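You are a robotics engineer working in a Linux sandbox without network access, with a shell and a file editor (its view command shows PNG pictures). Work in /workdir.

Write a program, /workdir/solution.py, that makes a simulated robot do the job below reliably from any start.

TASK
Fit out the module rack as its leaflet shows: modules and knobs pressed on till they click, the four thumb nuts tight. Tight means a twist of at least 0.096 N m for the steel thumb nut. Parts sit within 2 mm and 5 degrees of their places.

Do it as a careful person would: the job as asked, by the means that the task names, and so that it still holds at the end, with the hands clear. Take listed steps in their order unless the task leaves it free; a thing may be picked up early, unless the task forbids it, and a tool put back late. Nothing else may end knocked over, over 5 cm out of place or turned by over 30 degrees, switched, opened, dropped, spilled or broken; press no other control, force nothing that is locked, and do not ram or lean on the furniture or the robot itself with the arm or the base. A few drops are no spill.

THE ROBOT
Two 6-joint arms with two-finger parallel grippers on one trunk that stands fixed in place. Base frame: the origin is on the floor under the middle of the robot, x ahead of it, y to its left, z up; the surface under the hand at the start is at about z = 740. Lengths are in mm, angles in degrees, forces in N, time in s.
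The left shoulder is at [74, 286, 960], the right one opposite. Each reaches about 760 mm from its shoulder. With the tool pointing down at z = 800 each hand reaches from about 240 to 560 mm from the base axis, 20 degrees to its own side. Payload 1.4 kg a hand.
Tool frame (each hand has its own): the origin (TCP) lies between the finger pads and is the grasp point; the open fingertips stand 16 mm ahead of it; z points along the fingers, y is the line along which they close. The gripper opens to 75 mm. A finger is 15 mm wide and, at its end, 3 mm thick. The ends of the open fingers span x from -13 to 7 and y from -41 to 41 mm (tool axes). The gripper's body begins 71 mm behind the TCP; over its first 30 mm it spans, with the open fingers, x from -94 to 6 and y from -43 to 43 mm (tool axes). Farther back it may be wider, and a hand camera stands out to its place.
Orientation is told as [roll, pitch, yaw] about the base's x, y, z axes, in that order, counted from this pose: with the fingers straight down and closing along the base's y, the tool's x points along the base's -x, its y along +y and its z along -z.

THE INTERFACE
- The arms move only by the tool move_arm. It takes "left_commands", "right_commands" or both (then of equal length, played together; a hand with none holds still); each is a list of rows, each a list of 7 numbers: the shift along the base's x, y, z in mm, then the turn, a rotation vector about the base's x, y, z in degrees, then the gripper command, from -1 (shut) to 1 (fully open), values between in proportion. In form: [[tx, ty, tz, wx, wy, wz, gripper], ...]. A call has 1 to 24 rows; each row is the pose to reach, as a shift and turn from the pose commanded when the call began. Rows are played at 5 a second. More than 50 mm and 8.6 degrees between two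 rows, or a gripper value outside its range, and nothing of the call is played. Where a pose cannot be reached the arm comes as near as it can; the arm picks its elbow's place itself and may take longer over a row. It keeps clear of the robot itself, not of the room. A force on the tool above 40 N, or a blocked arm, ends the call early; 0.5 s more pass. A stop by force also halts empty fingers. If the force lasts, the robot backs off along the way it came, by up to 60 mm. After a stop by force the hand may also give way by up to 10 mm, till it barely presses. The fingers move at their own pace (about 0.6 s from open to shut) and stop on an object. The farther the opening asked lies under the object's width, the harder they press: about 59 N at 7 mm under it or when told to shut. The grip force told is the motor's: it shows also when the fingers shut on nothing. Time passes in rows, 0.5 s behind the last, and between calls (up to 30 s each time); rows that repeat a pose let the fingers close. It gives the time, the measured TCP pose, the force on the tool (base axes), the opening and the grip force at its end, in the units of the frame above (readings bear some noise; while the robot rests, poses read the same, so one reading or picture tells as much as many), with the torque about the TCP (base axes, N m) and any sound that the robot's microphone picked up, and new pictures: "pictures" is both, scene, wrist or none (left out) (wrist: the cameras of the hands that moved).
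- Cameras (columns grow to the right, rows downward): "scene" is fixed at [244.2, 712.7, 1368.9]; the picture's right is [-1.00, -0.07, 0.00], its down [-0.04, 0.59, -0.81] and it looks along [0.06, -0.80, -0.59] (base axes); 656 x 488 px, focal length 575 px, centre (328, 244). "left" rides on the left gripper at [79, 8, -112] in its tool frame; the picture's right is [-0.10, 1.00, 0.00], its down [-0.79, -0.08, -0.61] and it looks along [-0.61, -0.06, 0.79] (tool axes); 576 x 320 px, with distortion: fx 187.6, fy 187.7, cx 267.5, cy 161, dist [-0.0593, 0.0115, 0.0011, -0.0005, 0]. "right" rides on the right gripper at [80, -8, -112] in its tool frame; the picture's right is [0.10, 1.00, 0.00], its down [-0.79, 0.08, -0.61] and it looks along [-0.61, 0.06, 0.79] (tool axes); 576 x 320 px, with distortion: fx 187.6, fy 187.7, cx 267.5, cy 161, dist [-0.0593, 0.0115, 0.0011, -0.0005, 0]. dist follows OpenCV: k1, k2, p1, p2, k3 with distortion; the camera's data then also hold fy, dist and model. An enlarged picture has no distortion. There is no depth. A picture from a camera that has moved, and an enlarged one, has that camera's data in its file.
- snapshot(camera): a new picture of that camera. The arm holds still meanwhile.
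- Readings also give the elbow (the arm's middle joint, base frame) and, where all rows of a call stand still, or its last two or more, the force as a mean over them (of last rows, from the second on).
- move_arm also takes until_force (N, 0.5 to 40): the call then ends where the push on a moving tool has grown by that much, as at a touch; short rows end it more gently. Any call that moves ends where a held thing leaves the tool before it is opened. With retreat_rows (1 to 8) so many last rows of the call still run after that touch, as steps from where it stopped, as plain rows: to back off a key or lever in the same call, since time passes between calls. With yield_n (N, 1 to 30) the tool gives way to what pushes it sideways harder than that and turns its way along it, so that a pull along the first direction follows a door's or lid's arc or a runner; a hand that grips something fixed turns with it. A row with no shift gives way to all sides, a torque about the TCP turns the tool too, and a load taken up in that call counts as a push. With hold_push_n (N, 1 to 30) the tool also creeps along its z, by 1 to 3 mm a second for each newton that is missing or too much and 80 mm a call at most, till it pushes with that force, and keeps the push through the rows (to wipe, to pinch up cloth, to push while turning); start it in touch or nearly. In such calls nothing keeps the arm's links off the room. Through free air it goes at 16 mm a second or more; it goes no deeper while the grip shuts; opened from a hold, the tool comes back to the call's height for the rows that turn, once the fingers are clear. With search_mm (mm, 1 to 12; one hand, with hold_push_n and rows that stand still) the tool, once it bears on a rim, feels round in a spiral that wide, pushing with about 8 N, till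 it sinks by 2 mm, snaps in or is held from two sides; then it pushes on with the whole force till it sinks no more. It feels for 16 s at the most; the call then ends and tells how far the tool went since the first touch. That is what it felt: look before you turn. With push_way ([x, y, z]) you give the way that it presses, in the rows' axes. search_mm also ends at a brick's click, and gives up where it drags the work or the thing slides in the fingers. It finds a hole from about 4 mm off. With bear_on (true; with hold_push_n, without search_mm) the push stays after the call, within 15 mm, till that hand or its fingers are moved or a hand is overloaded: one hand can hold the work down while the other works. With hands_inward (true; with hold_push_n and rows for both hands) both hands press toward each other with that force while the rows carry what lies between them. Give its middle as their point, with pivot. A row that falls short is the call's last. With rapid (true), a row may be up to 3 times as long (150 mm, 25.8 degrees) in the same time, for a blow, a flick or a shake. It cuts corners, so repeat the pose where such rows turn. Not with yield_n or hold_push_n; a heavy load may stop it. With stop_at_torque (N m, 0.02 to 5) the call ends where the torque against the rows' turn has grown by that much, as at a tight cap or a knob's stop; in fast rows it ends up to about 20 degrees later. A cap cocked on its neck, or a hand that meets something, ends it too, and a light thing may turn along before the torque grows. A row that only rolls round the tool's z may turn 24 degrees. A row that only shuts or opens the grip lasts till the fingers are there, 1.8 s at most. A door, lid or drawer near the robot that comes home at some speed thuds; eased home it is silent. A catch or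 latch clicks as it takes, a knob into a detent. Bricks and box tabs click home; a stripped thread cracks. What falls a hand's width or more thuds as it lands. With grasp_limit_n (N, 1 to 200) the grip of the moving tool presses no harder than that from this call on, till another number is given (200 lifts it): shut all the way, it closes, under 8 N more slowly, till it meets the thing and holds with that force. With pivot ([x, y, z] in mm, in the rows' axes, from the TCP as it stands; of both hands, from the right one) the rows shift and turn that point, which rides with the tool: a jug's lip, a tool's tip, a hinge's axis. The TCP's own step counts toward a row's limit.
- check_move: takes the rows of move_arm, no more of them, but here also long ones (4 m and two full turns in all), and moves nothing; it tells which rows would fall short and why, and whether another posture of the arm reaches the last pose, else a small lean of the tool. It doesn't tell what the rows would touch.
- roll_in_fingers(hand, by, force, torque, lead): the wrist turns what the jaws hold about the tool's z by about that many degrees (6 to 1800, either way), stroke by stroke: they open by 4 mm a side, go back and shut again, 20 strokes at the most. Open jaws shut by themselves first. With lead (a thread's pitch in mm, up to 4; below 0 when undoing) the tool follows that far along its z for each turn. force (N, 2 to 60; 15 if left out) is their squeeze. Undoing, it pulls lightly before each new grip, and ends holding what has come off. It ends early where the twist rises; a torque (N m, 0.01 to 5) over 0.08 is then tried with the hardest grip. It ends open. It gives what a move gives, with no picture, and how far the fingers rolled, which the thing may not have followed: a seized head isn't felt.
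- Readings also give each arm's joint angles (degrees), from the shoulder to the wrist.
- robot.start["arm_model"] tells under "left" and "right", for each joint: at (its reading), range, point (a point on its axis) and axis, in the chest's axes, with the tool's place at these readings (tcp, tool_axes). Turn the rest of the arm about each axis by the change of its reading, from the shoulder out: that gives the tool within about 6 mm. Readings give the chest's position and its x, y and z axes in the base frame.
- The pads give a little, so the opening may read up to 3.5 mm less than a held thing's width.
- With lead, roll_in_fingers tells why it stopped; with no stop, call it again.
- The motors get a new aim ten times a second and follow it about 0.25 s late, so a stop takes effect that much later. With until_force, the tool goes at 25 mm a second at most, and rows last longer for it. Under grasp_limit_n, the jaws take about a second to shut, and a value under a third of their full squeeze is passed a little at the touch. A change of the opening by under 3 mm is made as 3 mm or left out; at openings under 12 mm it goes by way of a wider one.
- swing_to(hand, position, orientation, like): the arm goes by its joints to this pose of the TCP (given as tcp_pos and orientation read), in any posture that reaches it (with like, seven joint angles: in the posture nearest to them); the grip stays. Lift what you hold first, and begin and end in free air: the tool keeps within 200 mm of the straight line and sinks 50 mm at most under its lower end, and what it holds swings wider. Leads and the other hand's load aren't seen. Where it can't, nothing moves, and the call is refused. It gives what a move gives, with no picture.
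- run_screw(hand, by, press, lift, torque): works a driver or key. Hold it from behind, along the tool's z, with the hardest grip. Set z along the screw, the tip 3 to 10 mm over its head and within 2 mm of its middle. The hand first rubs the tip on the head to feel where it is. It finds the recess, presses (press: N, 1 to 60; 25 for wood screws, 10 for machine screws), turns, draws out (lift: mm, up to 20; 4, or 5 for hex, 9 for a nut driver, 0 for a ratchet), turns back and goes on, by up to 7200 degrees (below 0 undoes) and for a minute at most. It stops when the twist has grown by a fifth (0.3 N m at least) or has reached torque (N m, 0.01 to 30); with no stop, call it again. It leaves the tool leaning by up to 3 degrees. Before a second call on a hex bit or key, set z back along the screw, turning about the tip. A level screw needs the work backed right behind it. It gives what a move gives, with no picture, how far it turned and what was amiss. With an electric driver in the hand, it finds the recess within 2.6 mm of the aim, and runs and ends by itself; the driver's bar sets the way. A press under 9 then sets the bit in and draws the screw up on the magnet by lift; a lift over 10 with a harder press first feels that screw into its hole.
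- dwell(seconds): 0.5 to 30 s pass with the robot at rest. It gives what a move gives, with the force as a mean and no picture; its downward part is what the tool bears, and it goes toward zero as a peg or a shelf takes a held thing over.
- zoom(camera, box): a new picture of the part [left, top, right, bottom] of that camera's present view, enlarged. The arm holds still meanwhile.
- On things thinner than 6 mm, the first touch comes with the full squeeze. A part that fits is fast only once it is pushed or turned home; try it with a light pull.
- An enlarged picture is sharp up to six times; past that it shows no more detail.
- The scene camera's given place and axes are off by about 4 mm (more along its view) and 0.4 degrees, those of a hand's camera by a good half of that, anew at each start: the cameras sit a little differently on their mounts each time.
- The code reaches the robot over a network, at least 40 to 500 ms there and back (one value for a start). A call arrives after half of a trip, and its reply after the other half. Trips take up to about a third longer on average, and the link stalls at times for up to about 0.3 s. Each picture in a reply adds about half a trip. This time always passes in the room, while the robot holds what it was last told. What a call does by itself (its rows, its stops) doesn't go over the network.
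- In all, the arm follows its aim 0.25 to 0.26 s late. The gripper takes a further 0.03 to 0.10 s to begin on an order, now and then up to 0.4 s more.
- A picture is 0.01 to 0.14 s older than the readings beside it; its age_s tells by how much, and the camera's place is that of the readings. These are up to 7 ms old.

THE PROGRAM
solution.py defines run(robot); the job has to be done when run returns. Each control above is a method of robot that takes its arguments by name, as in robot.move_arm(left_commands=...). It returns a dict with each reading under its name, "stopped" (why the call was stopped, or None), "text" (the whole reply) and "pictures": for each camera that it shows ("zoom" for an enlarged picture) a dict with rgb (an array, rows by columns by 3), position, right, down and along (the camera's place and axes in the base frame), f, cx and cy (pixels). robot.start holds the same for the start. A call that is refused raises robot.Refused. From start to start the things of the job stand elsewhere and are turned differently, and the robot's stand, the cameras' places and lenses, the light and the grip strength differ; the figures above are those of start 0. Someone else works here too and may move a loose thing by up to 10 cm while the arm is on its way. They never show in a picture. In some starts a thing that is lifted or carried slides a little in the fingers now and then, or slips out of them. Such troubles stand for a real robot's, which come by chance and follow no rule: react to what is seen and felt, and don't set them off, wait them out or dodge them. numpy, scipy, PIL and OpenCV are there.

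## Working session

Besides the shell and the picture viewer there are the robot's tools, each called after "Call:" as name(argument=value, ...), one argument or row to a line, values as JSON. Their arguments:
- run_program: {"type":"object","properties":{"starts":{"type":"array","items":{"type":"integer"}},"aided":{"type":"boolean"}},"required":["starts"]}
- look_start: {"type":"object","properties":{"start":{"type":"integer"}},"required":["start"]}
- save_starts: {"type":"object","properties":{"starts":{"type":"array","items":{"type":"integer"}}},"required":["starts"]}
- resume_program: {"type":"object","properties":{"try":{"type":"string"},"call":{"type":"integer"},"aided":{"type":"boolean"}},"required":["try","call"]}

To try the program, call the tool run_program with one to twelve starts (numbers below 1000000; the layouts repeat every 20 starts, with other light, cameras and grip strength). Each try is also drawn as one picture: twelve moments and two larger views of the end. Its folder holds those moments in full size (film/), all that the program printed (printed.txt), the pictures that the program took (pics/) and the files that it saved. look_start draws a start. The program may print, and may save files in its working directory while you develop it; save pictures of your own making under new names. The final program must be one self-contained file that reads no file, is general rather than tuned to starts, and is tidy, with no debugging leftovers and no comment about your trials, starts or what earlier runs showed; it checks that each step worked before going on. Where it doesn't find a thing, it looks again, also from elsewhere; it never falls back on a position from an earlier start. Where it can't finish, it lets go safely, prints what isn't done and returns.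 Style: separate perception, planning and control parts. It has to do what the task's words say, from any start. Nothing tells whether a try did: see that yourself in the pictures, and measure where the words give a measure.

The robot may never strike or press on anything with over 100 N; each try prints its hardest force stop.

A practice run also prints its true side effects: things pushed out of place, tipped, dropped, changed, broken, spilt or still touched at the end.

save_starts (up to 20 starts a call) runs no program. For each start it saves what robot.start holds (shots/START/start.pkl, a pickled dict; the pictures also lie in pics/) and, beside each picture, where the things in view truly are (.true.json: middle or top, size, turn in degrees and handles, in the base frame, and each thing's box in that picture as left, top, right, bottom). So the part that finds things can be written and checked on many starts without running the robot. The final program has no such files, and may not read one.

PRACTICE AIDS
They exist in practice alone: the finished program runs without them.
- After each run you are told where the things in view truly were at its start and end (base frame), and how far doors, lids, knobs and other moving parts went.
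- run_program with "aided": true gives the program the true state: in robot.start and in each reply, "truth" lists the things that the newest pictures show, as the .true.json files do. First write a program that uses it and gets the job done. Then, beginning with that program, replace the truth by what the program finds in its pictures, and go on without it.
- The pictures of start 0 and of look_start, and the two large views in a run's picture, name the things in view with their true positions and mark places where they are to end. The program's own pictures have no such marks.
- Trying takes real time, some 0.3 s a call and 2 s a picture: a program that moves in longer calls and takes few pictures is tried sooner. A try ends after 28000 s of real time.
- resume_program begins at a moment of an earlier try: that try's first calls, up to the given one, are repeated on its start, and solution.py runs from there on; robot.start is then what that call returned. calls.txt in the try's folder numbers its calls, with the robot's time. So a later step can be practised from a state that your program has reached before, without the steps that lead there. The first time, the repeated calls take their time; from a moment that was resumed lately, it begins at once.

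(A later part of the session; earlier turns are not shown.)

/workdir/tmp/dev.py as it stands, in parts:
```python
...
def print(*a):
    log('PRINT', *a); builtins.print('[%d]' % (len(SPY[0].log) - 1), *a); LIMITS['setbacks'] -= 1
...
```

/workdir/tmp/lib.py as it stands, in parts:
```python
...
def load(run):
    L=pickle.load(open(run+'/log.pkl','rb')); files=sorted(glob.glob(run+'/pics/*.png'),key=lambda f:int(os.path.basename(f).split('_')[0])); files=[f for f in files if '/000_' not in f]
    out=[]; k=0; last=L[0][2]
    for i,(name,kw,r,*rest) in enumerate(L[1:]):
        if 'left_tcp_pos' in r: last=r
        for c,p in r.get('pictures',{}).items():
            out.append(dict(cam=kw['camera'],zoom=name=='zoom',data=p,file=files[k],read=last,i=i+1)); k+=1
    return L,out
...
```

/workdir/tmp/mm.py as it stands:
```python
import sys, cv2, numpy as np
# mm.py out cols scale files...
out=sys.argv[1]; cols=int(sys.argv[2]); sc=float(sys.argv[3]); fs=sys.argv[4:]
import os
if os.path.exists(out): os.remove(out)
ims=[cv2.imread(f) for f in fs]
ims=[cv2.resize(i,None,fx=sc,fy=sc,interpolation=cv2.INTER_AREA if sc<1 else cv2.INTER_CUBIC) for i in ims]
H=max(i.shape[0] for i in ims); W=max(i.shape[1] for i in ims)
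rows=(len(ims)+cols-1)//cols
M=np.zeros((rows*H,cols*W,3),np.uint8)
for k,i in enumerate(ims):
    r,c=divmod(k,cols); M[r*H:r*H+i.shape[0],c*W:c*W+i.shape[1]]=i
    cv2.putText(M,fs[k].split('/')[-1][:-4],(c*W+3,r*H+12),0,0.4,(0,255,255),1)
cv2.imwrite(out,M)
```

```bash
cd /workdir; cat src/p3_world.py src/p4_find.py
```

```text
# ======================================================================================================
# Perception: where the hands and the things truly are
# ======================================================================================================

POOR_MATCH = 0.3        # with fewer of its edges found, a thing is not where it is thought to be


def spread(shift, turn, about=np.zeros(3)):
    """The covariance of a twist from deviations in mm and degrees, the turn being about a given point."""
    M = lever(-np.asarray(about, float))
    return M @ np.diag(np.r_[np.broadcast_to(shift, 3), np.broadcast_to(turn, 3) * DEG] ** 2) @ M.T


def both_axes(R):
    return np.kron(np.eye(2), R)


class Thing:
    """A rigid thing. Its pose is kept relative to its parent: another thing, a hand's name, or None for the room."""

    def __init__(self, kind, colour, shape):
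        self.kind, self.colour, self.shape = kind, colour, shape
        self.parent, self.local = None, None
        self.slot = None                # its place in the covariance
        self.sure = False               # whether it has been looked at closely where it lies
        self.score = 0.0                # how well it matched when it was found
        self.doubts = 0                 # in how many pictures on end it has not matched
        self.last_place = None
        self.fitted = False
        self.misses = []                # tool axes with which it could not be picked up

    @property
    def found(self):
        return self.local is not None

    @property
    def plain(self):
        """Whether it has been found beyond doubt; shadows and print may pass for a nut."""
        return self.found and (self.sure or self.kind != "nut" or self.score > 0.68)

    @property
    def loose(self):
        return self.found and self.parent is None

    @property
    def round(self):
        return self.kind in RADIUS

    def __str__(self):
        noun = {"large": "large knob", "small": "small knob", "nut": "thumb nut"}.get(self.kind, self.kind)
        return f"{self.colour} {noun}" if self.colour else noun


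class ArmErrors:
    """How a hand's true pose departs from what its motors read."""

    OFFSET, STAND, FLEX, PLAY, SLACK, MOUNT = (slice(k, k + 6) for k in range(0, 36, 6))
    COUNT = 36
    PRIOR = np.r_[np.array([2, 1, 1, 3, 3, 3]) * DEG, 7, 7, 7, np.full(3, 1.5 * DEG),
                  np.array([0, 0.04, 0.06, 0.25, 0.4, 0]) * DEG, np.array([0.1, 0.05, 0.05, 0.1, 0.1, 0.1]) * DEG,
                  np.full(3, 0.6), np.full(3, 0.15 * DEG), np.full(3, 3.0), np.full(3, 0.25 * DEG)]
    STAND_CENTRE = np.array([400.0, 0.0, 850.0])
    MASSES = np.array([1.2, 1.0, 0.5, 0.4, 0.7])

    def __init__(self, hand):
        self.hand = hand
        self.values = np.zeros(self.COUNT)
        self.values[self.FLEX] = np.array([0, 0.05, 0.1, 0.55, 0.8, 0]) * DEG
        self.values[self.PLAY] = -np.array([0.18, 0.05, 0.05, 0.05, 0.05, 0.05]) * DEG

    def weight_torques(self, q):
        points, axes, T = joint_frames(self.hand, q)
        lumps = np.vstack([(points[1:4] + points[2:5]) / 2, points[4], carry(T, [-40, 0, -90])])
        torques = np.einsum("jlc,jc->jl", np.cross(lumps - points[:, None], -EZ), axes) * self.MASSES * 9.81e-3
        return np.triu(torques, -1).sum(1)

    def bend(self, q, sense):
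        return self.values[self.OFFSET] + self.values[self.FLEX] * self.weight_torques(q) + self.values[self.PLAY] * sense

    def stand(self):
        return nudged(pose(self.STAND_CENTRE), self.values[self.STAND]) @ pose(-self.STAND_CENTRE)

    def tool(self, q, sense):
        """The true pose of the tool when the motors read q and last turned in the given senses."""
        return nudged(self.stand() @ forward(self.hand, q + self.bend(q, sense)), self.values[self.SLACK])

    def rate(self, q, sense):
        """The twist of the tool for a change in each of the values."""
        J = both_axes(self.stand()[:3, :3]) @ jacobian(self.hand, q + self.bend(q, sense))
        return np.hstack([J, lever(self.tool(q, sense)[:3, 3] - self.STAND_CENTRE), J * self.weight_torques(q),
                          J * sense, np.eye(6), np.zeros((6, 6))])

    def rough_joints(self, T):
        """The readings at which the tool has these true poses, to within a degree; for stacks of poses."""
        return joints_for(self.hand, inverse(self.stand()) @ T) - self.values[self.OFFSET]

    def joints(self, T, sense=0.0):
        """The readings at which the tool has this true pose; NaN out of reach."""
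        true = joints_for(self.hand, inverse(self.stand()) @ nudged(T, -self.values[self.SLACK]))
        return true - self.bend(true - self.values[self.OFFSET], sense)


class World:
    """One Kalman filter over the errors of both arms and the poses of all things, fed by edges in pictures."""

    def __init__(self, mounts):
        self.mounts = mounts
        self.site = None                # the pose in which the rack stands when the work begins
        self.errors = {hand: ArmErrors(hand) for hand in HANDS}
        self.arm_slot = {hand: slice(k * ArmErrors.COUNT, (k + 1) * ArmErrors.COUNT) for k, hand in enumerate(HANDS)}
        self.joints, self.sense = {}, {hand: np.zeros(6) for hand in HANDS}
        self.rack, self.board = Thing("rack", None, rack_shape()), Thing("board", None, board_shape())
        self.modules = {colour: Thing("module", colour, module_shape(colour)) for colour in COLOURS}
        self.knobs = [Thing(size, colour, knob_shape(size, colour)) for size in SHAFT_X for colour in COLOURS]
        self.nuts = [Thing("nut", None, nut_shape()) for _ in COLOURS]
        self.parts = [*self.modules.values(), *self.nuts, *self.knobs]
        self.things = [self.rack, self.board, *self.parts]
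        for k, thing in enumerate(self.things):
            thing.slot = slice(2 * ArmErrors.COUNT + 6 * k, 2 * ArmErrors.COUNT + 6 * k + 6)
        self.P = np.diag(np.r_[ArmErrors.PRIOR, ArmErrors.PRIOR, np.zeros(6 * len(self.things))] ** 2)

    def pose(self, item):
        """The true pose of a thing or of a hand's tool."""
        if item is None:
            return np.eye(4)
        if item in HANDS:
            return self.errors[item].tool(self.joints[item], self.sense[item])
        return self.pose(item.parent) @ item.local

    def middle(self, thing):
        return carry(self.pose(thing), thing.shape.middle)

    def held(self, hand):
        return next((thing for thing in self.parts if thing.parent == hand), None)

    def camera(self, hand):
        return self.pose(hand) @ self.mount(hand)

    def mount(self, hand):
        return nudged(self.mounts[hand], self.errors[hand].values[ArmErrors.MOUNT])

    def solids(self, but=()):
        return [(thing.shape, self.pose(thing)) for thing in self.things if thing.found and thing not in but]

    def rate(self, item):
        """The twist of a thing or a tool, in the room's axes, for a change in each of the filter's values."""
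        rate = np.zeros((6, len(self.P)))
        if item in HANDS:
            rate[:, self.arm_slot[item]] = self.errors[item].rate(self.joints[item], self.sense[item])
        elif item is not None:
            R = self.pose(item.parent)[:3, :3]
            rate = lever(R @ item.local[:3, 3]) @ self.rate(item.parent)
            rate[:, item.slot] = both_axes(R)
        return rate

    def relative_rate(self, thing, base):
        return self.rate(thing) - lever((self.pose(thing) - self.pose(base))[:3, 3]) @ self.rate(base)

    def camera_rate(self, hand):
        R = self.pose(hand)[:3, :3]
        rate = lever(R @ self.mount(hand)[:3, 3]) @ self.rate(hand)
        rate[:, self.arm_slot[hand]][:, ArmErrors.MOUNT] = both_axes(R)
        return rate

    def put(self, thing, local, covariance, parent=None):
        """Starts the estimate of a thing afresh."""
        thing.parent, thing.local, thing.doubts = parent, local, 0
        self.P[thing.slot, :] = self.P[:, thing.slot] = 0
        self.P[thing.slot, thing.slot] = covariance

    def hand_over(self, thing, parent):
        """Keeps a thing's pose relative to another parent from now on."""
        T, base = self.pose(thing), self.pose(parent)
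        change = np.eye(len(self.P))
        change[thing.slot] = both_axes(base[:3, :3].T) @ self.relative_rate(thing, parent)
        self.P = change @ self.P @ change.T
        thing.parent, thing.local = parent, inverse(base) @ T

    def forget(self, thing):
        thing.last_place = self.middle(thing) if thing.plain else thing.last_place
        self.put(thing, None, 0.0)
        thing.sure, thing.fitted, thing.score = False, False, 0.0

    def loosen(self, thing, shift, turn):
        """Allows for a move of a thing, of so many mm and degrees along and about the room's axes."""
        T, axes = self.pose(thing), both_axes(self.pose(thing.parent)[:3, :3])
        self.P[thing.slot, thing.slot] += axes.T @ spread(shift, turn, T[:3, :3] @ thing.shape.middle) @ axes

    def doubt_arm(self, hand):
        self.P[self.arm_slot[hand], self.arm_slot[hand]] += np.diag((ArmErrors.PRIOR / 3) ** 2)

    def felt(self, thing, base, gap):
        """Takes in that a thing touched another when it was thought to be gap above it."""
        row = self.relative_rate(thing, base)[2]
        gain = self.P @ row / (row @ self.P @ row + 0.35 ** 2)
        self.apply(-gain * gap)
        self.P -= np.outer(gain, row @ self.P)

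    def anchor(self, thing):
        """Takes a thing's pose as exact, so that the frame of all estimates stops drifting."""
        shared = self.P[:, thing.slot]
        self.P = self.P - shared @ np.linalg.solve(shared[thing.slot], shared.T)

    def floor(self, point):
        """The height of the board or the table under a point."""
        over = np.abs(carry(inverse(self.pose(self.board)), point)[..., :2]) < BOARD_HALF
        return np.where(over.all(-1), BOARD_Z, TABLE_Z)

    def arm_moved(self, hand, q):
        """Notes a new reading. What the error model misses at one posture is forgotten on the way to the next."""
        step = q - self.joints.get(hand, q)
        self.joints[hand] = q
        play = np.maximum(-self.errors[hand].values[ArmErrors.PLAY], 0.05 * DEG)
        self.sense[hand] = np.clip(self.sense[hand] + step / play, -1, 1)
        kept = np.exp(-np.linalg.norm(step) / (40 * DEG))
        rows = np.arange(len(self.P))[self.arm_slot[hand]][ArmErrors.SLACK]
        self.errors[hand].values[ArmErrors.SLACK] *= kept
        self.P[rows, :] *= kept
        self.P[:, rows] *= kept
        self.P[rows, rows] += (1 - kept ** 2) * ArmErrors.PRIOR[ArmErrors.SLACK] ** 2

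    def apply(self, step):
        for hand in HANDS:
            self.errors[hand].values = self.errors[hand].values + step[self.arm_slot[hand]]
        for thing in self.things:
            if thing.found:
                thing.local = nudged(thing.local, step[thing.slot])

    def state(self):
        return [errors.values for errors in self.errors.values()], [thing.local for thing in self.things]

    def restore(self, state):
        for errors, values in zip(self.errors.values(), state[0]):
            errors.values = values
        for thing, local in zip(self.things, state[1]):
            thing.local = local

    def seen_at(self, hand, thing, seen, covariance):
        """Takes in that a thing was seen at this pose in the axes of a hand's camera."""
        total = np.zeros(len(self.P))
        for _ in range(4):
            T, camera = self.pose(thing), self.camera(hand)
            G = self.rate(thing) - lever(T[:3, 3] - camera[:3, 3]) @ self.camera_rate(hand)
            gain = self.P @ G.T @ np.linalg.inv(G @ self.P @ G.T + covariance)
            step = gain @ (twist_to(T, camera @ seen) + G @ total) - total
            self.apply(step)
            total += step
        self.P -= gain @ G @ self.P

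    def observe(self, picture, hand, opening):
        """Refines all estimates by a picture of a hand's camera. Returns how well each thing in view matched."""
        things, before = [thing for thing in self.things if thing.found], self.state()
        gripper = hand_shape(opening)
        P, scores = self.fit_edges(picture, hand, gripper, things, things)
        sound = [thing for thing in things if scores.get(thing, 1) > POOR_MATCH]
        if len(sound) < len(things):
            self.restore(before)
            P = self.fit_edges(picture, hand, gripper, things, sound)[0]
        self.P = (P + P.T) / 2
        picture.T, picture.hand = self.camera(hand), (gripper, self.pose(hand))
        return scores

    def fit_edges(self, picture, hand, gripper, things, trusted):
        items, shapes = things + [hand], [thing.shape for thing in things] + [gripper]
        wanted = [k for k, item in enumerate(items) if item in trusted or item == hand]
        total, identity = np.zeros(len(self.P)), np.eye(len(self.P))

        def poses():
            picture.T = self.camera(hand)
            return [self.pose(item) for item in items]

        for first in (True, False):
            now, camera_rate = poses(), self.camera_rate(hand)
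            edges = Edges(picture, list(zip(shapes, now)), wanted)
            G = np.array([self.rate(item) - lever(T[:3, 3] - picture.eye) @ camera_rate for item, T in zip(items, now)])
            for k in np.flatnonzero([shape.radius < 30 for shape in shapes]):
                ray = unit(now[k][:3, 3] - picture.eye)         # the size of a small thing tells too little of its range
                G[k, :3] -= np.outer(ray, ray @ G[k, :3])
            rows = np.einsum("ni,nij->nj", edges.compare(now, 1.0)[2], G[edges.owner])
            doubt = np.sqrt(np.maximum(((rows @ self.P) * rows).sum(1), 0))
            reach = np.clip(3 * doubt + 3, 3, 16 if first else 4)
            edges.search(reach)
            noise = edges.noise()
            for share in np.linspace(1, 0, 7 if first else 3):
                sigma = 0.9 * (reach / 2) ** share
                miss, weight, _ = edges.compare(poses(), sigma)
                weight = weight / (noise * sigma / 0.9) ** 2
                gain = np.linalg.solve(identity + self.P @ (rows.T @ (rows * weight[:, None])), identity)
                step = gain @ (self.P @ (rows.T @ (weight * miss)) - total)
                self.apply(step)
                total += step
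        weight = edges.compare(poses(), 1.0)[1]
        matched, due = (np.bincount(edges.owner, w, len(items)) for w in (weight * edges.trust, edges.trust))
        return gain @ self.P, {thing: matched[k] / due[k] for k, thing in enumerate(things) if due[k] >= 8}


# ======================================================================================================
# Perception: finding and recognising things
# ======================================================================================================

class Cues:
    """Maps of how well each pixel of a picture suits an edge in each of eight directions, and each material."""

    def __init__(self, picture):
        self.picture, image = picture, picture.image
        gx, gy = (cv2.Sobel(image, cv2.CV_32F, *order, scale=0.25) for order in ((1, 0), (0, 1)))
        xx, xy, yy = (gx * gx).sum(2), (gx * gy).sum(2), (gy * gy).sum(2)
        steps = np.sqrt(np.abs(np.dstack([c * c * xx + 2 * c * s * xy + s * s * yy for c, s in
                                          ((np.cos(a), np.sin(a)) for a in np.arange(8) * np.pi / 8)])))
        along = (steps / (steps.max(2, keepdims=True) + 1e-6)) ** 4
        self.edge = cv2.GaussianBlur(along * edge_contrast(steps, image.mean(2, keepdims=True)), (0, 0), 0.7)
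        self.odds = 0.1 + 0.9 * material_odds(image)

    def votes(self, shape, T, others, shifts):
        """The support for a shape at each of some shifts from a pose, and the most that it could have."""
        picture = self.picture
        edges = Edges(picture, [(shape, T), picture.hand, *others], [0], pitch=4)
        pixels = picture.project(edges.points([T]) + shifts[:, None])[0]
        heading = np.round(np.arctan2(edges.normal[:, 1], edges.normal[:, 0]) * 8 / np.pi).astype(int) % 8
        support = picture.holds(pixels) * edges.trust
        for side, cue, channel in ((0, self.edge, heading), (-2, self.odds, edges.before), (2, self.odds, edges.after)):
            spot = np.clip(np.round(pixels + side * edges.normal).astype(int), 0, picture.size - 1)
            support = support * cue[spot[..., 1], spot[..., 0], channel]
        return support.sum(1), edges.trust.sum()


def level_shifts(span, step):
    steps = np.arange(-np.ceil(span / step), np.ceil(span / step) + 1) * step
    return np.array([(x, y, 0.0) for x in steps for y in steps])


def best_guesses(shape, poses, others, pictures, span, count):
    """Slides a shape from each of some poses over the level; returns the poses that the pictures support best."""
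    grain = np.clip(shape.radius / 18, 0.9, 4.5)
    middles = np.array([carry(T, shape.middle) for T in poses])
    extent = np.linalg.norm(middles - middles.mean(0), axis=1).max() + shape.radius + 1.4 * span
    parts = [picture.around(middles.mean(0), extent, grain) for picture in pictures]
    cues, shifts, guesses = [Cues(part) for part in parts if part], level_shifts(span, 1.3 * grain), []
    for T in poses if cues else []:
        support, due = (sum(column) for column in zip(*(cue.votes(shape, T, others, shifts) for cue in cues)))
        guesses.append((support.max() / (due + 15), shifted(T, shifts[support.argmax()])))
    return [T for _, T in sorted(guesses, key=lambda guess: -guess[0])[:count]]


class Fit:
    """A shape's pose, refined from a guess by its edges in some pictures, and how well these match."""

    CAMERA_SLOP = 0.8       # how far the pictures may disagree about a place

    def __init__(self, shape, guess, prior, others, pictures):
        self.shape, self.T = shape, guess
        stiffness = np.eye(6 + 3 * len(pictures)) / self.CAMERA_SLOP ** 2
        stiffness[:6, :6] = np.linalg.inv(prior)
        offsets, slop = np.zeros((len(pictures), 3)), np.clip(shape.radius / 7, 2.5, 10)
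        for reach_mm in (slop, slop / 2.5):
            middle, views = carry(self.T, shape.middle), []
            for k, picture in enumerate(pictures):
                part = picture.around(middle, shape.radius + reach_mm, max(0.25, reach_mm / 8))
                if part:
                    reach = max(3, reach_mm * part.f / np.linalg.norm(middle - part.eye))
                    edges = Edges(part, [(shape, shifted(self.T, offsets[k])), part.hand, *others], [0], pitch=6)
                    views += [(k, edges.search(reach), reach, edges.noise())] if len(edges.pixels) else []
            for share in np.linspace(1, 0, 5):
                H, pull = stiffness, stiffness @ np.r_[twist_to(self.T, guess), -offsets.ravel()]
                for k, edges, reach, noise in views:
                    sigma = 0.9 * (reach / 2) ** share
                    miss, weight, rate = edges.compare([shifted(self.T, offsets[k])], sigma)
                    weight = weight / (noise * sigma / 0.9) ** 2
                    rate = np.hstack([rate, np.kron(np.arange(len(pictures)) == k, rate[:, :3])])
                    H, pull = H + rate.T @ (rate * weight[:, None]), pull + rate.T @ (weight * miss)
                step = np.linalg.solve(H, pull)
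                self.T, offsets = nudged(self.T, step[:6]), offsets + step[6:].reshape(-1, 3)
        self.covariance = np.linalg.inv(H)[:6, :6]
        matched = sum(edges.compare([shifted(self.T, offsets[k])], 0.9)[1] @ edges.trust for k, edges, _, _ in views)
        self.score = matched / (8 + sum(edges.trust.sum() for _, edges, _, _ in views))


def find_rack(world, picture, near=None):
    """The best fit of the rack, near a pose or anywhere, in a picture whose camera may be several degrees off."""
    shape = Shape().add(world.rack.shape, np.zeros(3))
    for module in world.modules.values():
        if module.parent is world.rack:
            shape.add(module.shape, module.local[:3, 3])
    shape.done()
    if near is None:
        poses = [pose((x, y, BOARD_Z), rots(2, yaw * DEG)) for x in range(360, 700, 90) for y in range(-225, 230, 90)
                 for yaw in range(-18, 19, 6)]
    else:
        poses = [near @ pose(shift, rots(2, yaw * DEG)) for shift in level_shifts(40, 40)[::2] for yaw in (-5, 0, 5)]
    fits = [Fit(shape, T, spread(20, 5), [], [picture])
            for T in best_guesses(shape, poses, [], [picture], 45 if near is None else 25, 6)]
    return max(fits, key=lambda fit: fit.score, default=None)


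def find_held(world, thing, picture):
    """The best fit of a thing that may have slid down or swung between the fingers."""
    tool, T, others = world.pose(thing.parent), world.pose(thing), world.solids([thing])
    pads = carry(tool, GRIP_POINT)
    poses = [pose(pads - slide * EZ, rot(swing * DEG * tool[:3, 1])) @ shifted(T, -pads)
             for slide in (0, 2, 4, 6, 9, 12) for swing in (0, -5, 5, -12, 12, -22, 22)]
    fits = [Fit(thing.shape, guess, spread((1, 1, 2), 2, guess[:3, :3] @ thing.shape.middle), others, [picture])
            for guess in best_guesses(thing.shape, poses, others, [picture], 1, 6)]
    return max(fits, key=lambda fit: fit.score - 0.2 * np.linalg.norm(twist_to(T, fit.T)[3:]), default=None)


LYING_MODULE = 88 * DEG
SEARCH_AREA = np.array([[-262.0, -355.0], [160.0, 358.0]])        # where parts can lie, in the frame of the site


def resting(shape, R, middle, floor):
    """The pose of a shape that is turned by R and rests on a level, with its middle over a point."""
    return pose((*(middle - R @ shape.middle)[:2], floor - (shape.skin @ R[2]).min()), R)


def likely_poses(world, thing, place):
    """The poses in which a thing may rest at a place, by kind of rest, each kind with its spread."""
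    floors = np.unique(world.floor(place + level_shifts(17, 17)))

    def poses(turns, yaws):
        return [resting(thing.shape, rots(2, yaw) @ R, place, floor) for floor in levels for R in turns
                for yaw in np.linspace(0, 2 * np.pi, yaws, endpoint=False)]

    if thing.kind == "module":
        levels = [BOARD_Z]
        return [(poses([np.eye(3)], 36), spread((8, 8, 0.3), (0.3, 0.3, 8))),
                (poses(rots(0, [LYING_MODULE, -LYING_MODULE]), 36), spread((8, 8, 1.5), (2, 2, 8), 30 * EZ))]
    levels, flat = floors, spread((3, 3, 0.3), (0.5, 0.5, 15))
    kinds = [(poses([np.eye(3)], 1), flat), (poses([rots(0, np.pi)], 1), flat), (poses([rots(0, np.pi / 2)], 16), flat)]
    if len(floors) > 1:
        levels = [TABLE_Z]
        kinds.append((poses(rots(0, np.array([35, 145]) * DEG), 4), spread((3, 3, 1.5), 8)))
    return kinds


def best_views(pictures, place, others, count):
    """The pictures that show a place best, from directions as different as there are."""
    rated = []
    for picture in pictures:
        pixel, depth = picture.project(place)
        ray = place - picture.eye
        hidden = cast(picture.eye, unit(ray + level_shifts(5, 5)), [picture.hand, (STAND, np.eye(4)), *others])[0] < np.linalg.norm(ray) - 25
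        if depth > 0 and picture.holds(pixel, 10) and hidden.mean() < 0.5:
            rated.append([min(picture.f / depth, 2.5) * (1 - hidden.mean()), picture, ray])
    chosen = []
    while rated and len(chosen) < count:
        _, picture, ray = rated.pop(int(np.argmax([entry[0] for entry in rated])))
        chosen.append(picture)
        for entry in rated:
            entry[0] *= min(1.0, 0.4 + angle_between(ray, entry[2]))
    return chosen


def same_rest(thing, A, B):
    """Whether two poses of a thing are about the same; a round thing may be spun about its axis."""
    turn = np.linalg.norm(twist_to(A, B)[3:]) if thing.kind == "module" else angle_between(A[:3, 2], B[:3, 2])
    return turn < 25 * DEG and np.linalg.norm(carry(A, thing.shape.middle) - carry(B, thing.shape.middle)) < 12


def supported(world, shape, T):
    """Whether a thing in this pose rests on the level that lies under its middle."""
    return np.abs(world.floor(carry(T, shape.middle) + level_shifts(5, 5)) - carry(T, shape.skin)[:, 2].min()).min() < 5


class Verdict:
    """Which of some things lies at a place, and how: the best fit, and its lead over any other answer."""

    def __init__(self, world, things, place, pictures, span):
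        others, fits = world.solids(but=things), []
        self.views = best_views(pictures, place, others, 3)
        for thing in things if self.views else []:
            for poses, prior in likely_poses(world, thing, place):
                guesses = best_guesses(thing.shape, poses, others, self.views, span, min(4, len(poses)))
                fits += [(Fit(thing.shape, T, prior, others, self.views), thing) for T in guesses]
        fits = sorted((entry for entry in fits if supported(world, entry[0].shape, entry[0].T)), key=lambda entry: -entry[0].score)
        self.score = self.lead = 0.0
        if fits:
            self.fit, self.thing = fits[0]
            rivals = [fit.score for fit, thing in fits if thing is not self.thing or not same_rest(thing, fit.T, self.fit.T)]
            self.score = self.fit.score
            self.lead = self.score - max(rivals, default=0.0)
        self.merit = self.score + min(self.lead, 0.15)


def unexplained(world, picture):
    """For each pixel: the point that it shows a little over the floor, and whether no known thing is in the way."""
    step = 3
    pixels = np.stack(np.meshgrid(*(np.arange(1, n + 2, step) for n in picture.size)), -1)
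    solids = [(world.board.shape, world.pose(world.board)), picture.hand, (STAND, np.eye(4)), *world.solids([world.board])]
    _, owner, _, material = cast(picture.eye, picture.rays(pixels.reshape(-1, 2)), solids)
    taken = ((owner > 0) | ((owner == 0) & (material == MATERIAL["any"]))).reshape(pixels.shape[:2]).astype(np.uint8)
    taken = cv2.dilate(np.kron(taken, np.ones((step, step), np.uint8)), np.ones((5, 5), np.uint8))
    width, height = picture.size
    points = picture.on_level(np.stack(np.meshgrid(np.arange(width), np.arange(height)), -1), BOARD_Z + 5)
    on_site = carry(inverse(world.site), points)[..., :2]
    return points, (taken[:height, :width] == 0) & ((on_site > SEARCH_AREA[0]) & (on_site < SEARCH_AREA[1])).all(-1)


def pixel_areas(points):
    return np.linalg.norm(np.cross(np.gradient(points, axis=0), np.gradient(points, axis=1)), axis=2)


def module_spot(world, picture, colour):
    """The middle of the largest patch of a colour, if that is too large for a knob."""
    points, free = unexplained(world, picture)
    patch = free & (material_odds(cv2.blur(picture.image, (3, 3)))[..., MATERIAL[colour]] > 0.6)
    count, labels = cv2.connectedComponents(patch.astype(np.uint8))
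    areas = np.bincount(labels.ravel(), (pixel_areas(points) * patch).ravel(), count)
    if areas.max() < 1500:
        return None
    return picture.on_level(np.argwhere(labels == areas.argmax()).mean(0)[::-1], BOARD_Z + 30)


def outline_strengths(image, free, grain):
    """How strong the edges round each pixel are in their weakest direction, and in their strongest."""
    gx, gy = (cv2.Sobel(np.log(image + 12), cv2.CV_32F, *order, scale=0.125) * free[..., None] for order in ((1, 0), (0, 1)))
    steepness = np.sqrt((gx * gx + gy * gy).sum(2)) + 1e-6
    weight = np.clip(steepness - 0.02, 0, 0.08) / steepness ** 2 * 1000 / grain
    xx, xy, yy = (cv2.GaussianBlur(((a * b).sum(2) * weight).astype(np.float32), (0, 0), 8 / grain)
                  for a, b in ((gx, gx), (gx, gy), (gy, gy)))
    half_gap = np.hypot((xx - yy) / 2, xy)
    return (xx + yy) / 2 - half_gap, (xx + yy) / 2 + half_gap


def small_spots(world, picture):
    """Small patches that stand out from the floor round them: strength, place, and the colours that they have."""
    points, free = unexplained(world, picture)
    if not free.any():
        return []
    areas = pixel_areas(points)
    grain = np.sqrt(np.median(areas[free]))
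    image = cv2.GaussianBlur(picture.image, (0, 0), 0.8)
    floor = cv2.medianBlur(np.clip(image, 0, 255).astype(np.uint8), 2 * int(np.clip(22 / grain, 8, 45)) + 1)
    odd = np.minimum(np.abs(np.log((image + 10) / (floor + 10.0))).max(2), 0.5) * free
    odd = cv2.GaussianBlur(odd.astype(np.float32), (0, 0), 4.5 / grain)
    peaks = (odd >= cv2.dilate(odd, np.ones((2 * int(9 / grain) + 1,) * 2, np.uint8))) & (odd > 0.09) & free
    (weakest, strongest), odds, spots = outline_strengths(image, free, grain), material_odds(image), []
    ring = 21 * rots(2, np.arange(0, 360, 15) * DEG)[:, :, 0]
    for peak in map(tuple, np.argwhere(peaks & (weakest > 7))):
        around = np.abs(points - points[peak]).max(2) < 14
        near, surround = free & around, np.sort(picture.at(picture.project(points[peak] + ring)[0][None], odd)[0])[-4]
        colours = [colour for colour in COLOURS if areas[near] @ (odds[near, MATERIAL[colour]] > 0.55) > 12]
        strength = weakest[peak] ** 2 / strongest[peak] * (odd[peak] - 0.7 * surround) * (near.sum() / around.sum()) ** 4
        if strength > (0.15 if colours else 0.5):
            spots.append((strength, picture.on_level(peak[::-1], world.floor(points[peak]) + 7), colours))
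    return spots
```

```bash
cd /workdir; cat runs/024_start112/trace.txt | cut -c1-200 | head -60
```

```text
[0]   find_rack False 0.43 [313.8 199.1 767. ] cpu 1.32
[3]   find_rack True 0.18 [337.9 215.5 749.8] cpu 0.18
[3]   find_rack False 0.64 [479.9 -10.6 742.3] cpu 1.19
[3]     see l f188 cam [ 5.6 -6.3  2.7  0.4 -0.5  0.1] R0.76
[4]     see l f353 cam [-15.5 -21.9   3.8   1.3  -1.    2.1] R0.69 B0.61
[6]   find_rack True cpu 0.00
[6]   find_rack False cpu 0.00
[9]   find_rack True cpu 0.00
[9]   find_rack False 0.00 [ 313.2 -271.8  750. ] cpu 0.36
[11]   find_rack True cpu 0.00
[11]   find_rack False cpu 0.00
[14]   find_rack True cpu 0.00
[14]   find_rack False cpu 0.00
[17]   find_rack True 0.00 [434.6 -78.1 750. ] cpu 0.04
[17]   find_rack False 0.29 [344.7 206.6 751.7] cpu 0.48
[19]   find_rack True 0.23 [516.7 -19.8 747.3] cpu 0.09
[19]   find_rack False 0.27 [338.  214.4 755. ] cpu 0.58
[21]   find_rack True 0.29 [528.3 -27.6 744.1] cpu 0.10
[21]   find_rack False 0.29 [340.3 203.2 753.4] cpu 0.65
[24]   find_rack True 0.12 [582.3 -74.8 734.4] cpu 0.11
[24]   find_rack False 0.25 [ 351.3 -192.4  745.9] cpu 0.57
[24] PRINT Setback: the left hand does not see the rack.
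[26] PRINT Not done: module (red), module (blue), module (yellow), module (green), nut (red), nut (blue), nut (yellow), nut (green), large (red), large (blue), large (yellow), large (green), small (re
[26] END 60.60 cpu 7.33
```

```bash
cd /workdir; python3 - <<'E'
import cv2,glob
ims=[cv2.imread('runs/024_start112/pics/000_scene.png'),cv2.imread('runs/024_start102/pics/000_scene.png')]
import numpy as np
cv2.imwrite('tmp/a.png',np.hstack(ims))
E
for s in 102 104 107 108 109 110 114 115 116 118 119; do head -4 runs/024_start$s/trace.txt | grep find_rack | cut -c1-100 | tr '\n' ' '; echo; done
```

```text
[0]   find_rack False 0.74 [456.  128.5 757. ] cpu 1.30 [3]   find_rack True 0.66 [461.3 134.5 743.3] cpu 0.19 
[0]   find_rack False 0.58 [557.   22.6 756.7] cpu 1.26 [3]   find_rack True 0.71 [558.8  29.1 741.3] cpu 0.18 
[0]   find_rack False 0.42 [496.8  23.9 772.3] cpu 1.31 [3]   find_rack True 0.69 [518.7  27.4 744.2] cpu 0.17 
[0]   find_rack False 0.55 [467.5 124.  751.5] cpu 1.24 [3]   find_rack True 0.65 [464.4  94.6 752.7] cpu 0.16 
[0]   find_rack False 0.73 [512.9  28.4 760.6] cpu 1.26 [3]   find_rack True 0.70 [518.5   1.6 756.3] cpu 0.15 
[0]   find_rack False 0.59 [557.2 -23.2 756.7] cpu 1.37 [3]   find_rack True 0.66 [549.1 -23.9 727. ] cpu 0.18 
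[0]   find_rack False 0.74 [505.3  66.3 752.6] cpu 1.25 [3]   find_rack True 0.70 [500.9  81.  742.3] cpu 0.16 
[0]   find_rack False 0.47 [458.8  21.  724.5] cpu 1.21 [3]   find_rack True 0.69 [452.5  51.4 738.8] cpu 0.17 
[0]   find_rack False 0.72 [463.8 -39.  753.2] cpu 1.14 [3]   find_rack True 0.57 [459.  -19.1 739.4] cpu 0.16 
[0]   find_rack False 0.65 [507.1  78.2 761.5] cpu 1.25 [3]   find_rack True 0.68 [521.7  56.3 753.6] cpu 0.16 
[0]   find_rack False 0.51 [461.9 -67.9 748.3] cpu 1.24 [3]   find_rack True 0.72 [465.5 -71.5 742.4] cpu 0.18 
```

View /workdir/tmp/a.png

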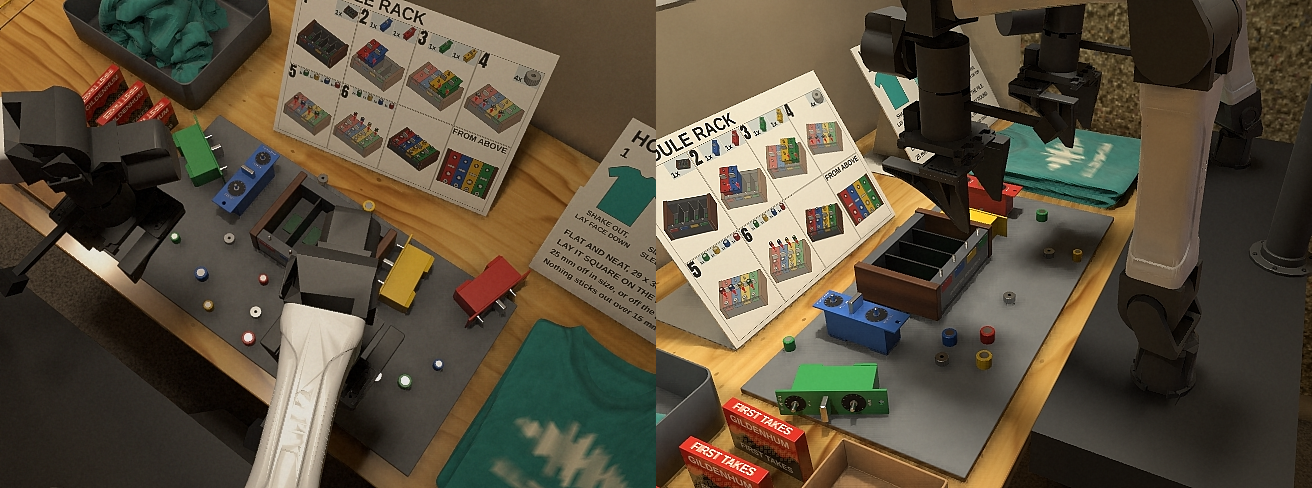

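```bash
cd /workdir; awk -F'[][]' '$2>=675 && $2<=740' runs/024_start107/trace.txt | grep -v "verdict" | cut -c1-190
```

```text
[675]     see l f739 cam [-0.1 -0.1 -0.3 -0.   0.   0. ] R0.86 B0.85 rm0.81 bm0.79 ym0.30 tn0.86 tn0.78 rlk0.69 held [ 0.1 -0.  -0.1  0.   0.1 -0. ]
[676]    dip [ 0.8 -0.1 -0.5 -0.1 -0.2 -0.2] gap [ 0.9 -0.2 10.3] F[ 1.9 -0.7  5.2] Mz 0.05 op 20.5
[677]    dip [ 0.9 -0.1 -0.8 -0.  -0.2  0.1] gap [ 0.5 -0.   9.7] F[ 2.4 -1.9  1.6] Mz 0.01 op 20.5
[678]    dip [ 1.2 -0.4 -5.8 -0.  -0.3  0. ] gap [ 0.3 -0.3  4.5] F[0.9 0.1 1.3] Mz 0.01 op 20.5
[679]    press (3.0,) [-0.4  0.1 -0.1  0.1 -0.1  0. ] gap [-0.4  0.1  1.5] F[ 0.  -0.8  3.1] Mz 0.02 op 20.5
[680]     ! {'heard': 'snap'}
[680]    press (14, 0.0) [ 0.  -0.1  0.9  0.1 -0.2 -0.1] gap [ 0.1 -0.1  0.9] F[ 0.6 -1.8  0. ] Mz 0.04 op 20.5
[681]    fingers F[-1.4  0.4 -0.7] Mz 0.0 op 29.6 moved [ 1.2 -0.9  0.3]
[681]  MOUNTED red large knob True 1553.60
[682]    go [-0.4 -0.1 -0.4  0.   0.1 -0.1]
[683]     see l f736 cam [ 0.2 -0.2 -0.3  0.1  0.1 -0. ] R0.87 B0.85 rm0.83 bm0.81 ym0.50 tn0.66 tn0.75 rlk0.74
[683]    height 0.11
[683] FIT large red True 1555.50 cpu 2.64
[683]  PLAN blue large knob via cost 30.0 left w21/37 yaw-28 tilt34 roll-26 -> [-104.  167.   10.] a90 yaw43 tilt22 roll0 cpu 1
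[685]     see l f514 cam [-0.1  0.2  0.9  0.  -0.1  0.1] R0.82 rm0.80 bm0.81 blk0.58
[686]    go [-0.3  2.1  1.1  0.  -0.3  0.3]
[687]     see l f731 cam [ 0.2 -0.   0.3 -0.   0.  -0. ] R0.85
[688]    go [-1.6 -0.7 -2.7  0.2  0.4  0. ]
[689]    dip [-1.7 -1.3  3.6 -0.1  0.1 -0.3] F[-6.3  2.7  3.9] Mz 0.08 op 37.6
[690]    dip [ 1.4  0.4  5.9 -0.1 -0.   0. ] F[-7.7  1.8  4.2] Mz 0.03 op 37.6
[691]    dip [ 2.1  0.9  5.6 -0.5 -0.2  0.3] F[-8.1  3.7  4.8] Mz 0.01 op 37.6
[692]    dip [ 2.5  2.   5.7 -0.4 -0.3  0.2] F[4.5 0.9 5.1] Mz 0.08 op 37.2
[693]    fingers F[0.4 0.3 3.5] Mz 0.04 op 25.5 moved [ 0.9 -0.3 -0.7]
[694]    fingers F[-0.6  1.   5. ] Mz 0.03 op 37.2 moved [-0.7 -1.1  0.4]
[694] PRINT Setback: the fingers did not close on the blue large knob as planned.
[697]     see l f666 cam [ 0.1  0.2  0.8 -0.1 -0.1  0.1] R0.75 rm0.78 bm0.82
[701]     see r f678 cam [-0.4 -0.9  0.7 -0.1 -0.  -0.1] R0.74 B0.85 ym0.84 gm0.80
[703]     see r f698 cam [-0.7  0.6 -0.4 -0.1 -0.2 -0.1] rm0.83 bm0.80 ym0.77 gm0.84
[707]     see l f685 cam [-0.8  0.2  0.4  0.2 -0.1  0.1] R0.86 B0.86 rm0.86
[707]  examined blue large knob [128.1  31.3   0.5] a90 0.51
[707]  PLAN blue large knob via cost 35.2 left w21/37 yaw-29 tilt34 roll-26 -> [ -2. 172.  10.] a90 yaw86 tilt22 roll0 cpu 1
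[709]     see l f514 cam [-0.7  0.2  0.3  0.  -0.1  0. ] R0.81 rm0.79 bm0.82 blk0.62
[710]    go [ 2.4 -0.1  2.4 -0.1 -0.6  0.2]
[711]     see l f729 cam [ 0.4 -0.1  0.5  0.  -0.  -0. ] R0.84
[712]    go [-1.7  1.4 -1.9  0.4  0.3 -0. ]
[713]    dip [ 0.3 -0.3  3.8 -0.2  0.2 -0.1] F[-1.1  0.9  3.2] Mz 0.04 op 37.2
[714]    dip [ 0.3 -0.6  5.8 -0.2  0.2 -0.1] F[2.  0.6 3.8] Mz 0.07 op 37.2
[715]    dip [ 0.1 -1.   6.1 -0.3  0.1 -0.1] F[-4.3  1.5  4.8] Mz 0.02 op 37.2
[716]    dip [ 2.5 -1.3  6.3 -0.2 -0.7 -0.3] F[-3.4  2.3  3.9] Mz 0.0 op 37.2
[717]    fingers F[1.1 0.5 2.7] Mz 0.0 op 25.5 moved [ 0.9 -0.2  0.1]
[718]    fingers F[-7.6  2.3  4.3] Mz 0.08 op 37.2 moved [-0.2 -0.3 -0. ]
[718] PRINT Setback: the fingers did not close on the blue large knob as planned.
[721]     see l f705 cam [-0.4  0.4 -0.6  0.1 -0.1 -0. ] R0.85 rm0.79 bm0.83
[721]  examined blue large knob [128.   31.8   0.4] a90 0.78
[721]  PLAN blue large knob via cost 40.1 left w21/37 yaw-28 tilt35 roll-19 -> [-149.   13.   10.] a90 yaw-116 tilt26 roll0 cpu 1
[723]     see l f515 cam [-0.2 -0.1  0.6  0.1 -0.1  0.1] R0.77 rm0.78 bm0.83 blk0.65
[724]    go [ 1.5  0.6  1.4 -0.2 -0.1  0.2]
[725]     see l f730 cam [ 0.3  0.2  0.3  0.  -0.  -0. ] R0.76
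[726]    go [ 0.7  2.4 -2.4  0.2 -0.2  0.3]
[727]    dip [-0.7 -1.5  3.  -0.3  0.1 -0.3] F[0.2 1.1 2.5] Mz 0.07 op 37.6
[728]    dip [-1.7 -2.4  4.5 -0.2  0.2 -0.4] F[ 5.9 -1.7  4.7] Mz 0.05 op 37.2
[729]    dip [ 2.3 -1.   5.5 -0.2 -0.8 -0.2] F[ 1.9 -0.5  4.1] Mz 0.01 op 37.2
[730]    dip [ 0.6  1.   5.2 -0.1 -0.   0.2] F[-2.3  1.5  4. ] Mz -0.01 op 37.2
[731]    fingers F[-2.6  0.9  2.9] Mz -0.06 op 25.5 moved [ 0.3  0.1 -0.2]
[732]    fingers F[-0.4  0.8  3.1] Mz 0.04 op 37.2 moved [-0.1 -0.3  0.2]
[732] PRINT Setback: the fingers did not close on the blue large knob as planned.
[735]     see l f666 cam [-0.   0.1 -0.1 -0.   0.1  0. ] R0.86 B0.86 rm0.82 bm0.83
[740]     see r f662 cam [-0.3  0.3 -0.3 -0.  -0.3 -0. ] bm0.82 ym0.78 gm0.75
```

```bash
cd /workdir; cat src/p1_shape.py | sed -n 100,206p
```

```text
        points, tangents, steps = [np.zeros((0, 3))], [np.zeros((0, 3))], [np.zeros((0, 3))]
        for line in self.lines:
            a, b, n1, n2, fillet = line[:3], line[3:6], line[6:9], line[9:12], line[12]
            facing, length = (int(n1 @ (eye - a) > 0) + int(n2 @ (eye - a) > 0)), np.linalg.norm(b - a)
            count = int(length / spacing)
            if facing == 0 or count == 0 or (facing == 2 and fillet > 0):
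                continue
            p = a + np.outer((np.arange(count) + 0.5) / count, b - a)
            outward = unit(np.cross(b - a, eye - a))
            outward *= np.sign(outward @ (n1 + n2))
            points.append(p)
            tangents.append(np.tile((b - a) / length, (count, 1)))
            steps.append(np.tile(fillet * (outward - n1 - n2), (count, 1)))
        for x, y, radius, z in self.rings:
            angles = np.linspace(0, 2 * np.pi, max(8, int(9 * radius / spacing)), endpoint=False)
            outward = np.c_[np.cos(angles), np.sin(angles), 0 * angles]
            points.append([x, y, z] + radius * outward)
            tangents.append(outward @ skew(EZ).T)
            steps.append(0 * outward)
        for x, y, radius, z0, z1 in self.flanks:
            count = max(1, int(1.4 * (z1 - z0) / spacing))
            heights = z0 + (z1 - z0) * (np.arange(count) + 0.5) / count
            toward = np.arctan2(eye[1] - y, eye[0] - x)
            half = np.arccos(min(1.0, radius / np.hypot(eye[0] - x, eye[1] - y)))
            for a in (toward - half, toward + half):
                points.append([x + radius * np.cos(a), y + radius * np.sin(a), 0] + np.outer(heights, EZ))
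                tangents.append(np.tile(EZ, (count, 1)))
                steps.append(np.zeros((count, 3)))
        return np.vstack(points), np.vstack(tangents), np.vstack(steps)


TABLE_Z, BOARD_Z = 740.0, 750.0
COLOURS = ("red", "blue", "yellow", "green")
SLOT_Y = dict(zip(COLOURS, (63.0, 21.0, -21.0, -63.0)))
SEAT_Z, STUD_TOP = 12.7, 74.0                                      # in the rack, above the board
PANEL_Z, SHAFT_TOP, HOLE_X, HANDLE_X = 53.0, 66.5, -60.0, 7.0      # in a module, from the middle of its underside
KNOB_Z, SHAFT_X = 54.8, {"large": -26.0, "small": 46.0}
RADIUS = {"large": 10.6, "small": 7.75, "nut": 9.15}
HEIGHT = {"large": 17.3, "small": 17.3, "nut": 12.8}
BOARD_HALF = np.array([164.4, 319.3])
# Cross-sections of a finger from its root to its tip: x0, x1, y0, y1 (outward from the pad) and z.
FINGER = np.array([[-90, 5.2, 4.35, 26.8, -65], [-54, 5.3, 2.3, 21.8, -45], [-34, 5.4, 0.5, 12.9, -25],
                   [-21.4, 5.3, -0.25, 6.7, -8], [-13.5, 5.4, -0.3, 5, 4], [-6, 5.7, 0.2, 2.5, 15]])
FINGERTIP_Z, FINGERTIP_HALF, GRIP_POINT = 16.0, 6.2, np.array([-1.0, 0.0, 11.0])       # in the tool frame


def module_shape(colour):
    shape = Shape().box((-67.8, 67.8), (-20.1, 20.1), (50.1, PANEL_Z), colour)
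    shape.box((-49.75, 49.75), (-18.6, 18.6), (6.1, 50.1), colour)
    for k in (-1, 1):
        shape.block((*sorted((21 * k, 48 * k)), -16.8, 16.8, 0), (*sorted((19 * k, 49.75 * k)), -18.6, 18.6, 6.1), colour)
    shape.box((HANDLE_X - 3.9, HANDLE_X + 3.9), (-12.9, 12.9), (PANEL_Z, 72.9), "steel", fillet=1.5)
    print_z = (PANEL_Z - 0.1, PANEL_Z + 0.03)
    shape.cylinder(HOLE_X, 0, 3.35, print_z, "any", ["top"])
    for x, dial in ((SHAFT_X["large"], 15.45), (SHAFT_X["small"], 13.45)):
        shape.cylinder(x, 0, dial, print_z, "dark", ["top"])
        shape.cylinder(x, 0, 4.6, (PANEL_Z, KNOB_Z), "steel", ["top"])
        shape.cylinder(x, 0, 3.0, (KNOB_Z, 65.3), "steel", ["top", "flank"])
    return shape.done()


def rack_shape():
    shape = Shape().box((-50.9, 50.9), (-84, 84), (0, 10), "grey", "none")
    for k in (-1, 1):
        shape.box((-70.9, 70.9), (84 * k, 98 * k), (4.8, 65.4), "brown", fillet=2)
        shape.box((50.9 * k, 68.8 * k), (-84, 84), (0, 62), "grey")
    for y in (-42, 0, 42):
        shape.box((-50.9, 50.9), (y - 1.5, y + 1.5), (0, 58), "grey", "top")
    for colour, y in SLOT_Y.items():
        shape.cylinder(HOLE_X, y, 2.2, (62, STUD_TOP), "steel", ["top", "flank"])
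        shape.box((-69.2, -68.8), (y - 16.1, y + 16.1), (44, 58), colour, "front")
        shape.box((-18, 18), (y - 11.8, y + 11.8), (10, 16.8), "green", "top")
    return shape.done()


def knob_shape(size, colour):
    radius, height = RADIUS[size], HEIGHT[size]
    shape = Shape().cylinder(0, 0, radius, (0, height - 1.25), colour)
    shape.cylinder(0, 0, radius - 1.25, (height - 1.25, height - 0.1), colour, [])
    shape.cylinder(0, 0, 0.615 * radius, (height - 0.1, height), "steel", ["top"])
    return shape.cylinder(0, 0, 3.2, (-0.03, 0), "dark", ["bottom"]).done()


def nut_shape():
    shape = Shape().cylinder(0, 0, RADIUS["nut"], (3.6, HEIGHT["nut"]), "steel")
    shape.cylinder(0, 0, 6.6, (0, 3.6), "steel", ["flank", "bottom"])
    return shape.cylinder(0, 0, 2.5, (-0.03, HEIGHT["nut"] + 0.03), "any", ["top", "bottom"]).done()


def board_shape():
    x, y = np.outer(BOARD_HALF, [-1, 1])
    shape = Shape().box(x, y, (-0.1, 0), "grey", "top").box(x, y, (-10, -0.1), "any", "none")
    return shape.box((-200, 220), (-345, 345), (-40, -10), "wood", "none").done()


def finger_blocks(shape, opening, sides=(-1, 1), sections=slice(None)):
    for k in sides:
        cuts = [(x0, x1, *sorted((k * (opening / 2 + y0), k * (opening / 2 + y1))), z)
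                for x0, x1, y0, y1, z in FINGER[sections]]
        for root, tip in zip(cuts, cuts[1:]):
            shape.block(root, tip, "dark", "all" if root[4] > -30 else "none", fillet=1e-3)
    return shape


def hand_shape(opening):
    """The gripper as its own camera sees it."""
    return finger_blocks(Shape(), opening).box((-94, 12), (-46, 46), (-101, -66), "dark", "none").done()
```

```bash
cd /workdir; python3 tmp/mm.py tmp/a.png 2 1 runs/024_start107/o0685.jpg runs/024_start107/o0687.jpg runs/024_start107/o0721.jpg runs/024_start107/o0725.jpg; grep -n "large blue\|blue large" runs/024_start107/trace.txt | head -8 | cut -c1-160; python3 - <<'E'
import json
d=json.load(open('shots/7/pics/000_scene.true.json'))
print(type(d), d.keys() if isinstance(d,dict) else '')
for t in (d if isinstance(d,list) else list(d.values())[0]): print(t)
E
```

```text
72:[44]     verdict [129.  31.  -3.] 8 n1 blue large knob a90 0.50 0.00
98:[50]     verdict [125.  29.   1.] 12 n1 blue large knob a90 0.44 0.11
100:[55]     verdict [125.  29.   1.] 12 n2 blue large knob a90 0.44 0.05
102:[57]     verdict [125.  29.   1.] 12 n2 blue large knob a90 0.44 0.05
104:[59]     verdict [125.  29.   1.] 12 n3 blue large knob a90 0.50 0.04
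105:[59]  examined blue large knob [126.8  29.5   0.7] a90 0.54
820:[683]  PLAN blue large knob via cost 30.0 left w21/37 yaw-28 tilt34 roll-26 -> [-104.  167.   10.] a90 yaw43 tilt22 roll0 cpu 1
831:[694] PRINT Setback: the fingers did not close on the blue large knob as planned.
<class 'dict'> dict_keys(['time_s', 'things'])Traceback (most recent call last):
  File "<stdin>", line 4, in <module>
TypeError: 'float' object is not iterable
```

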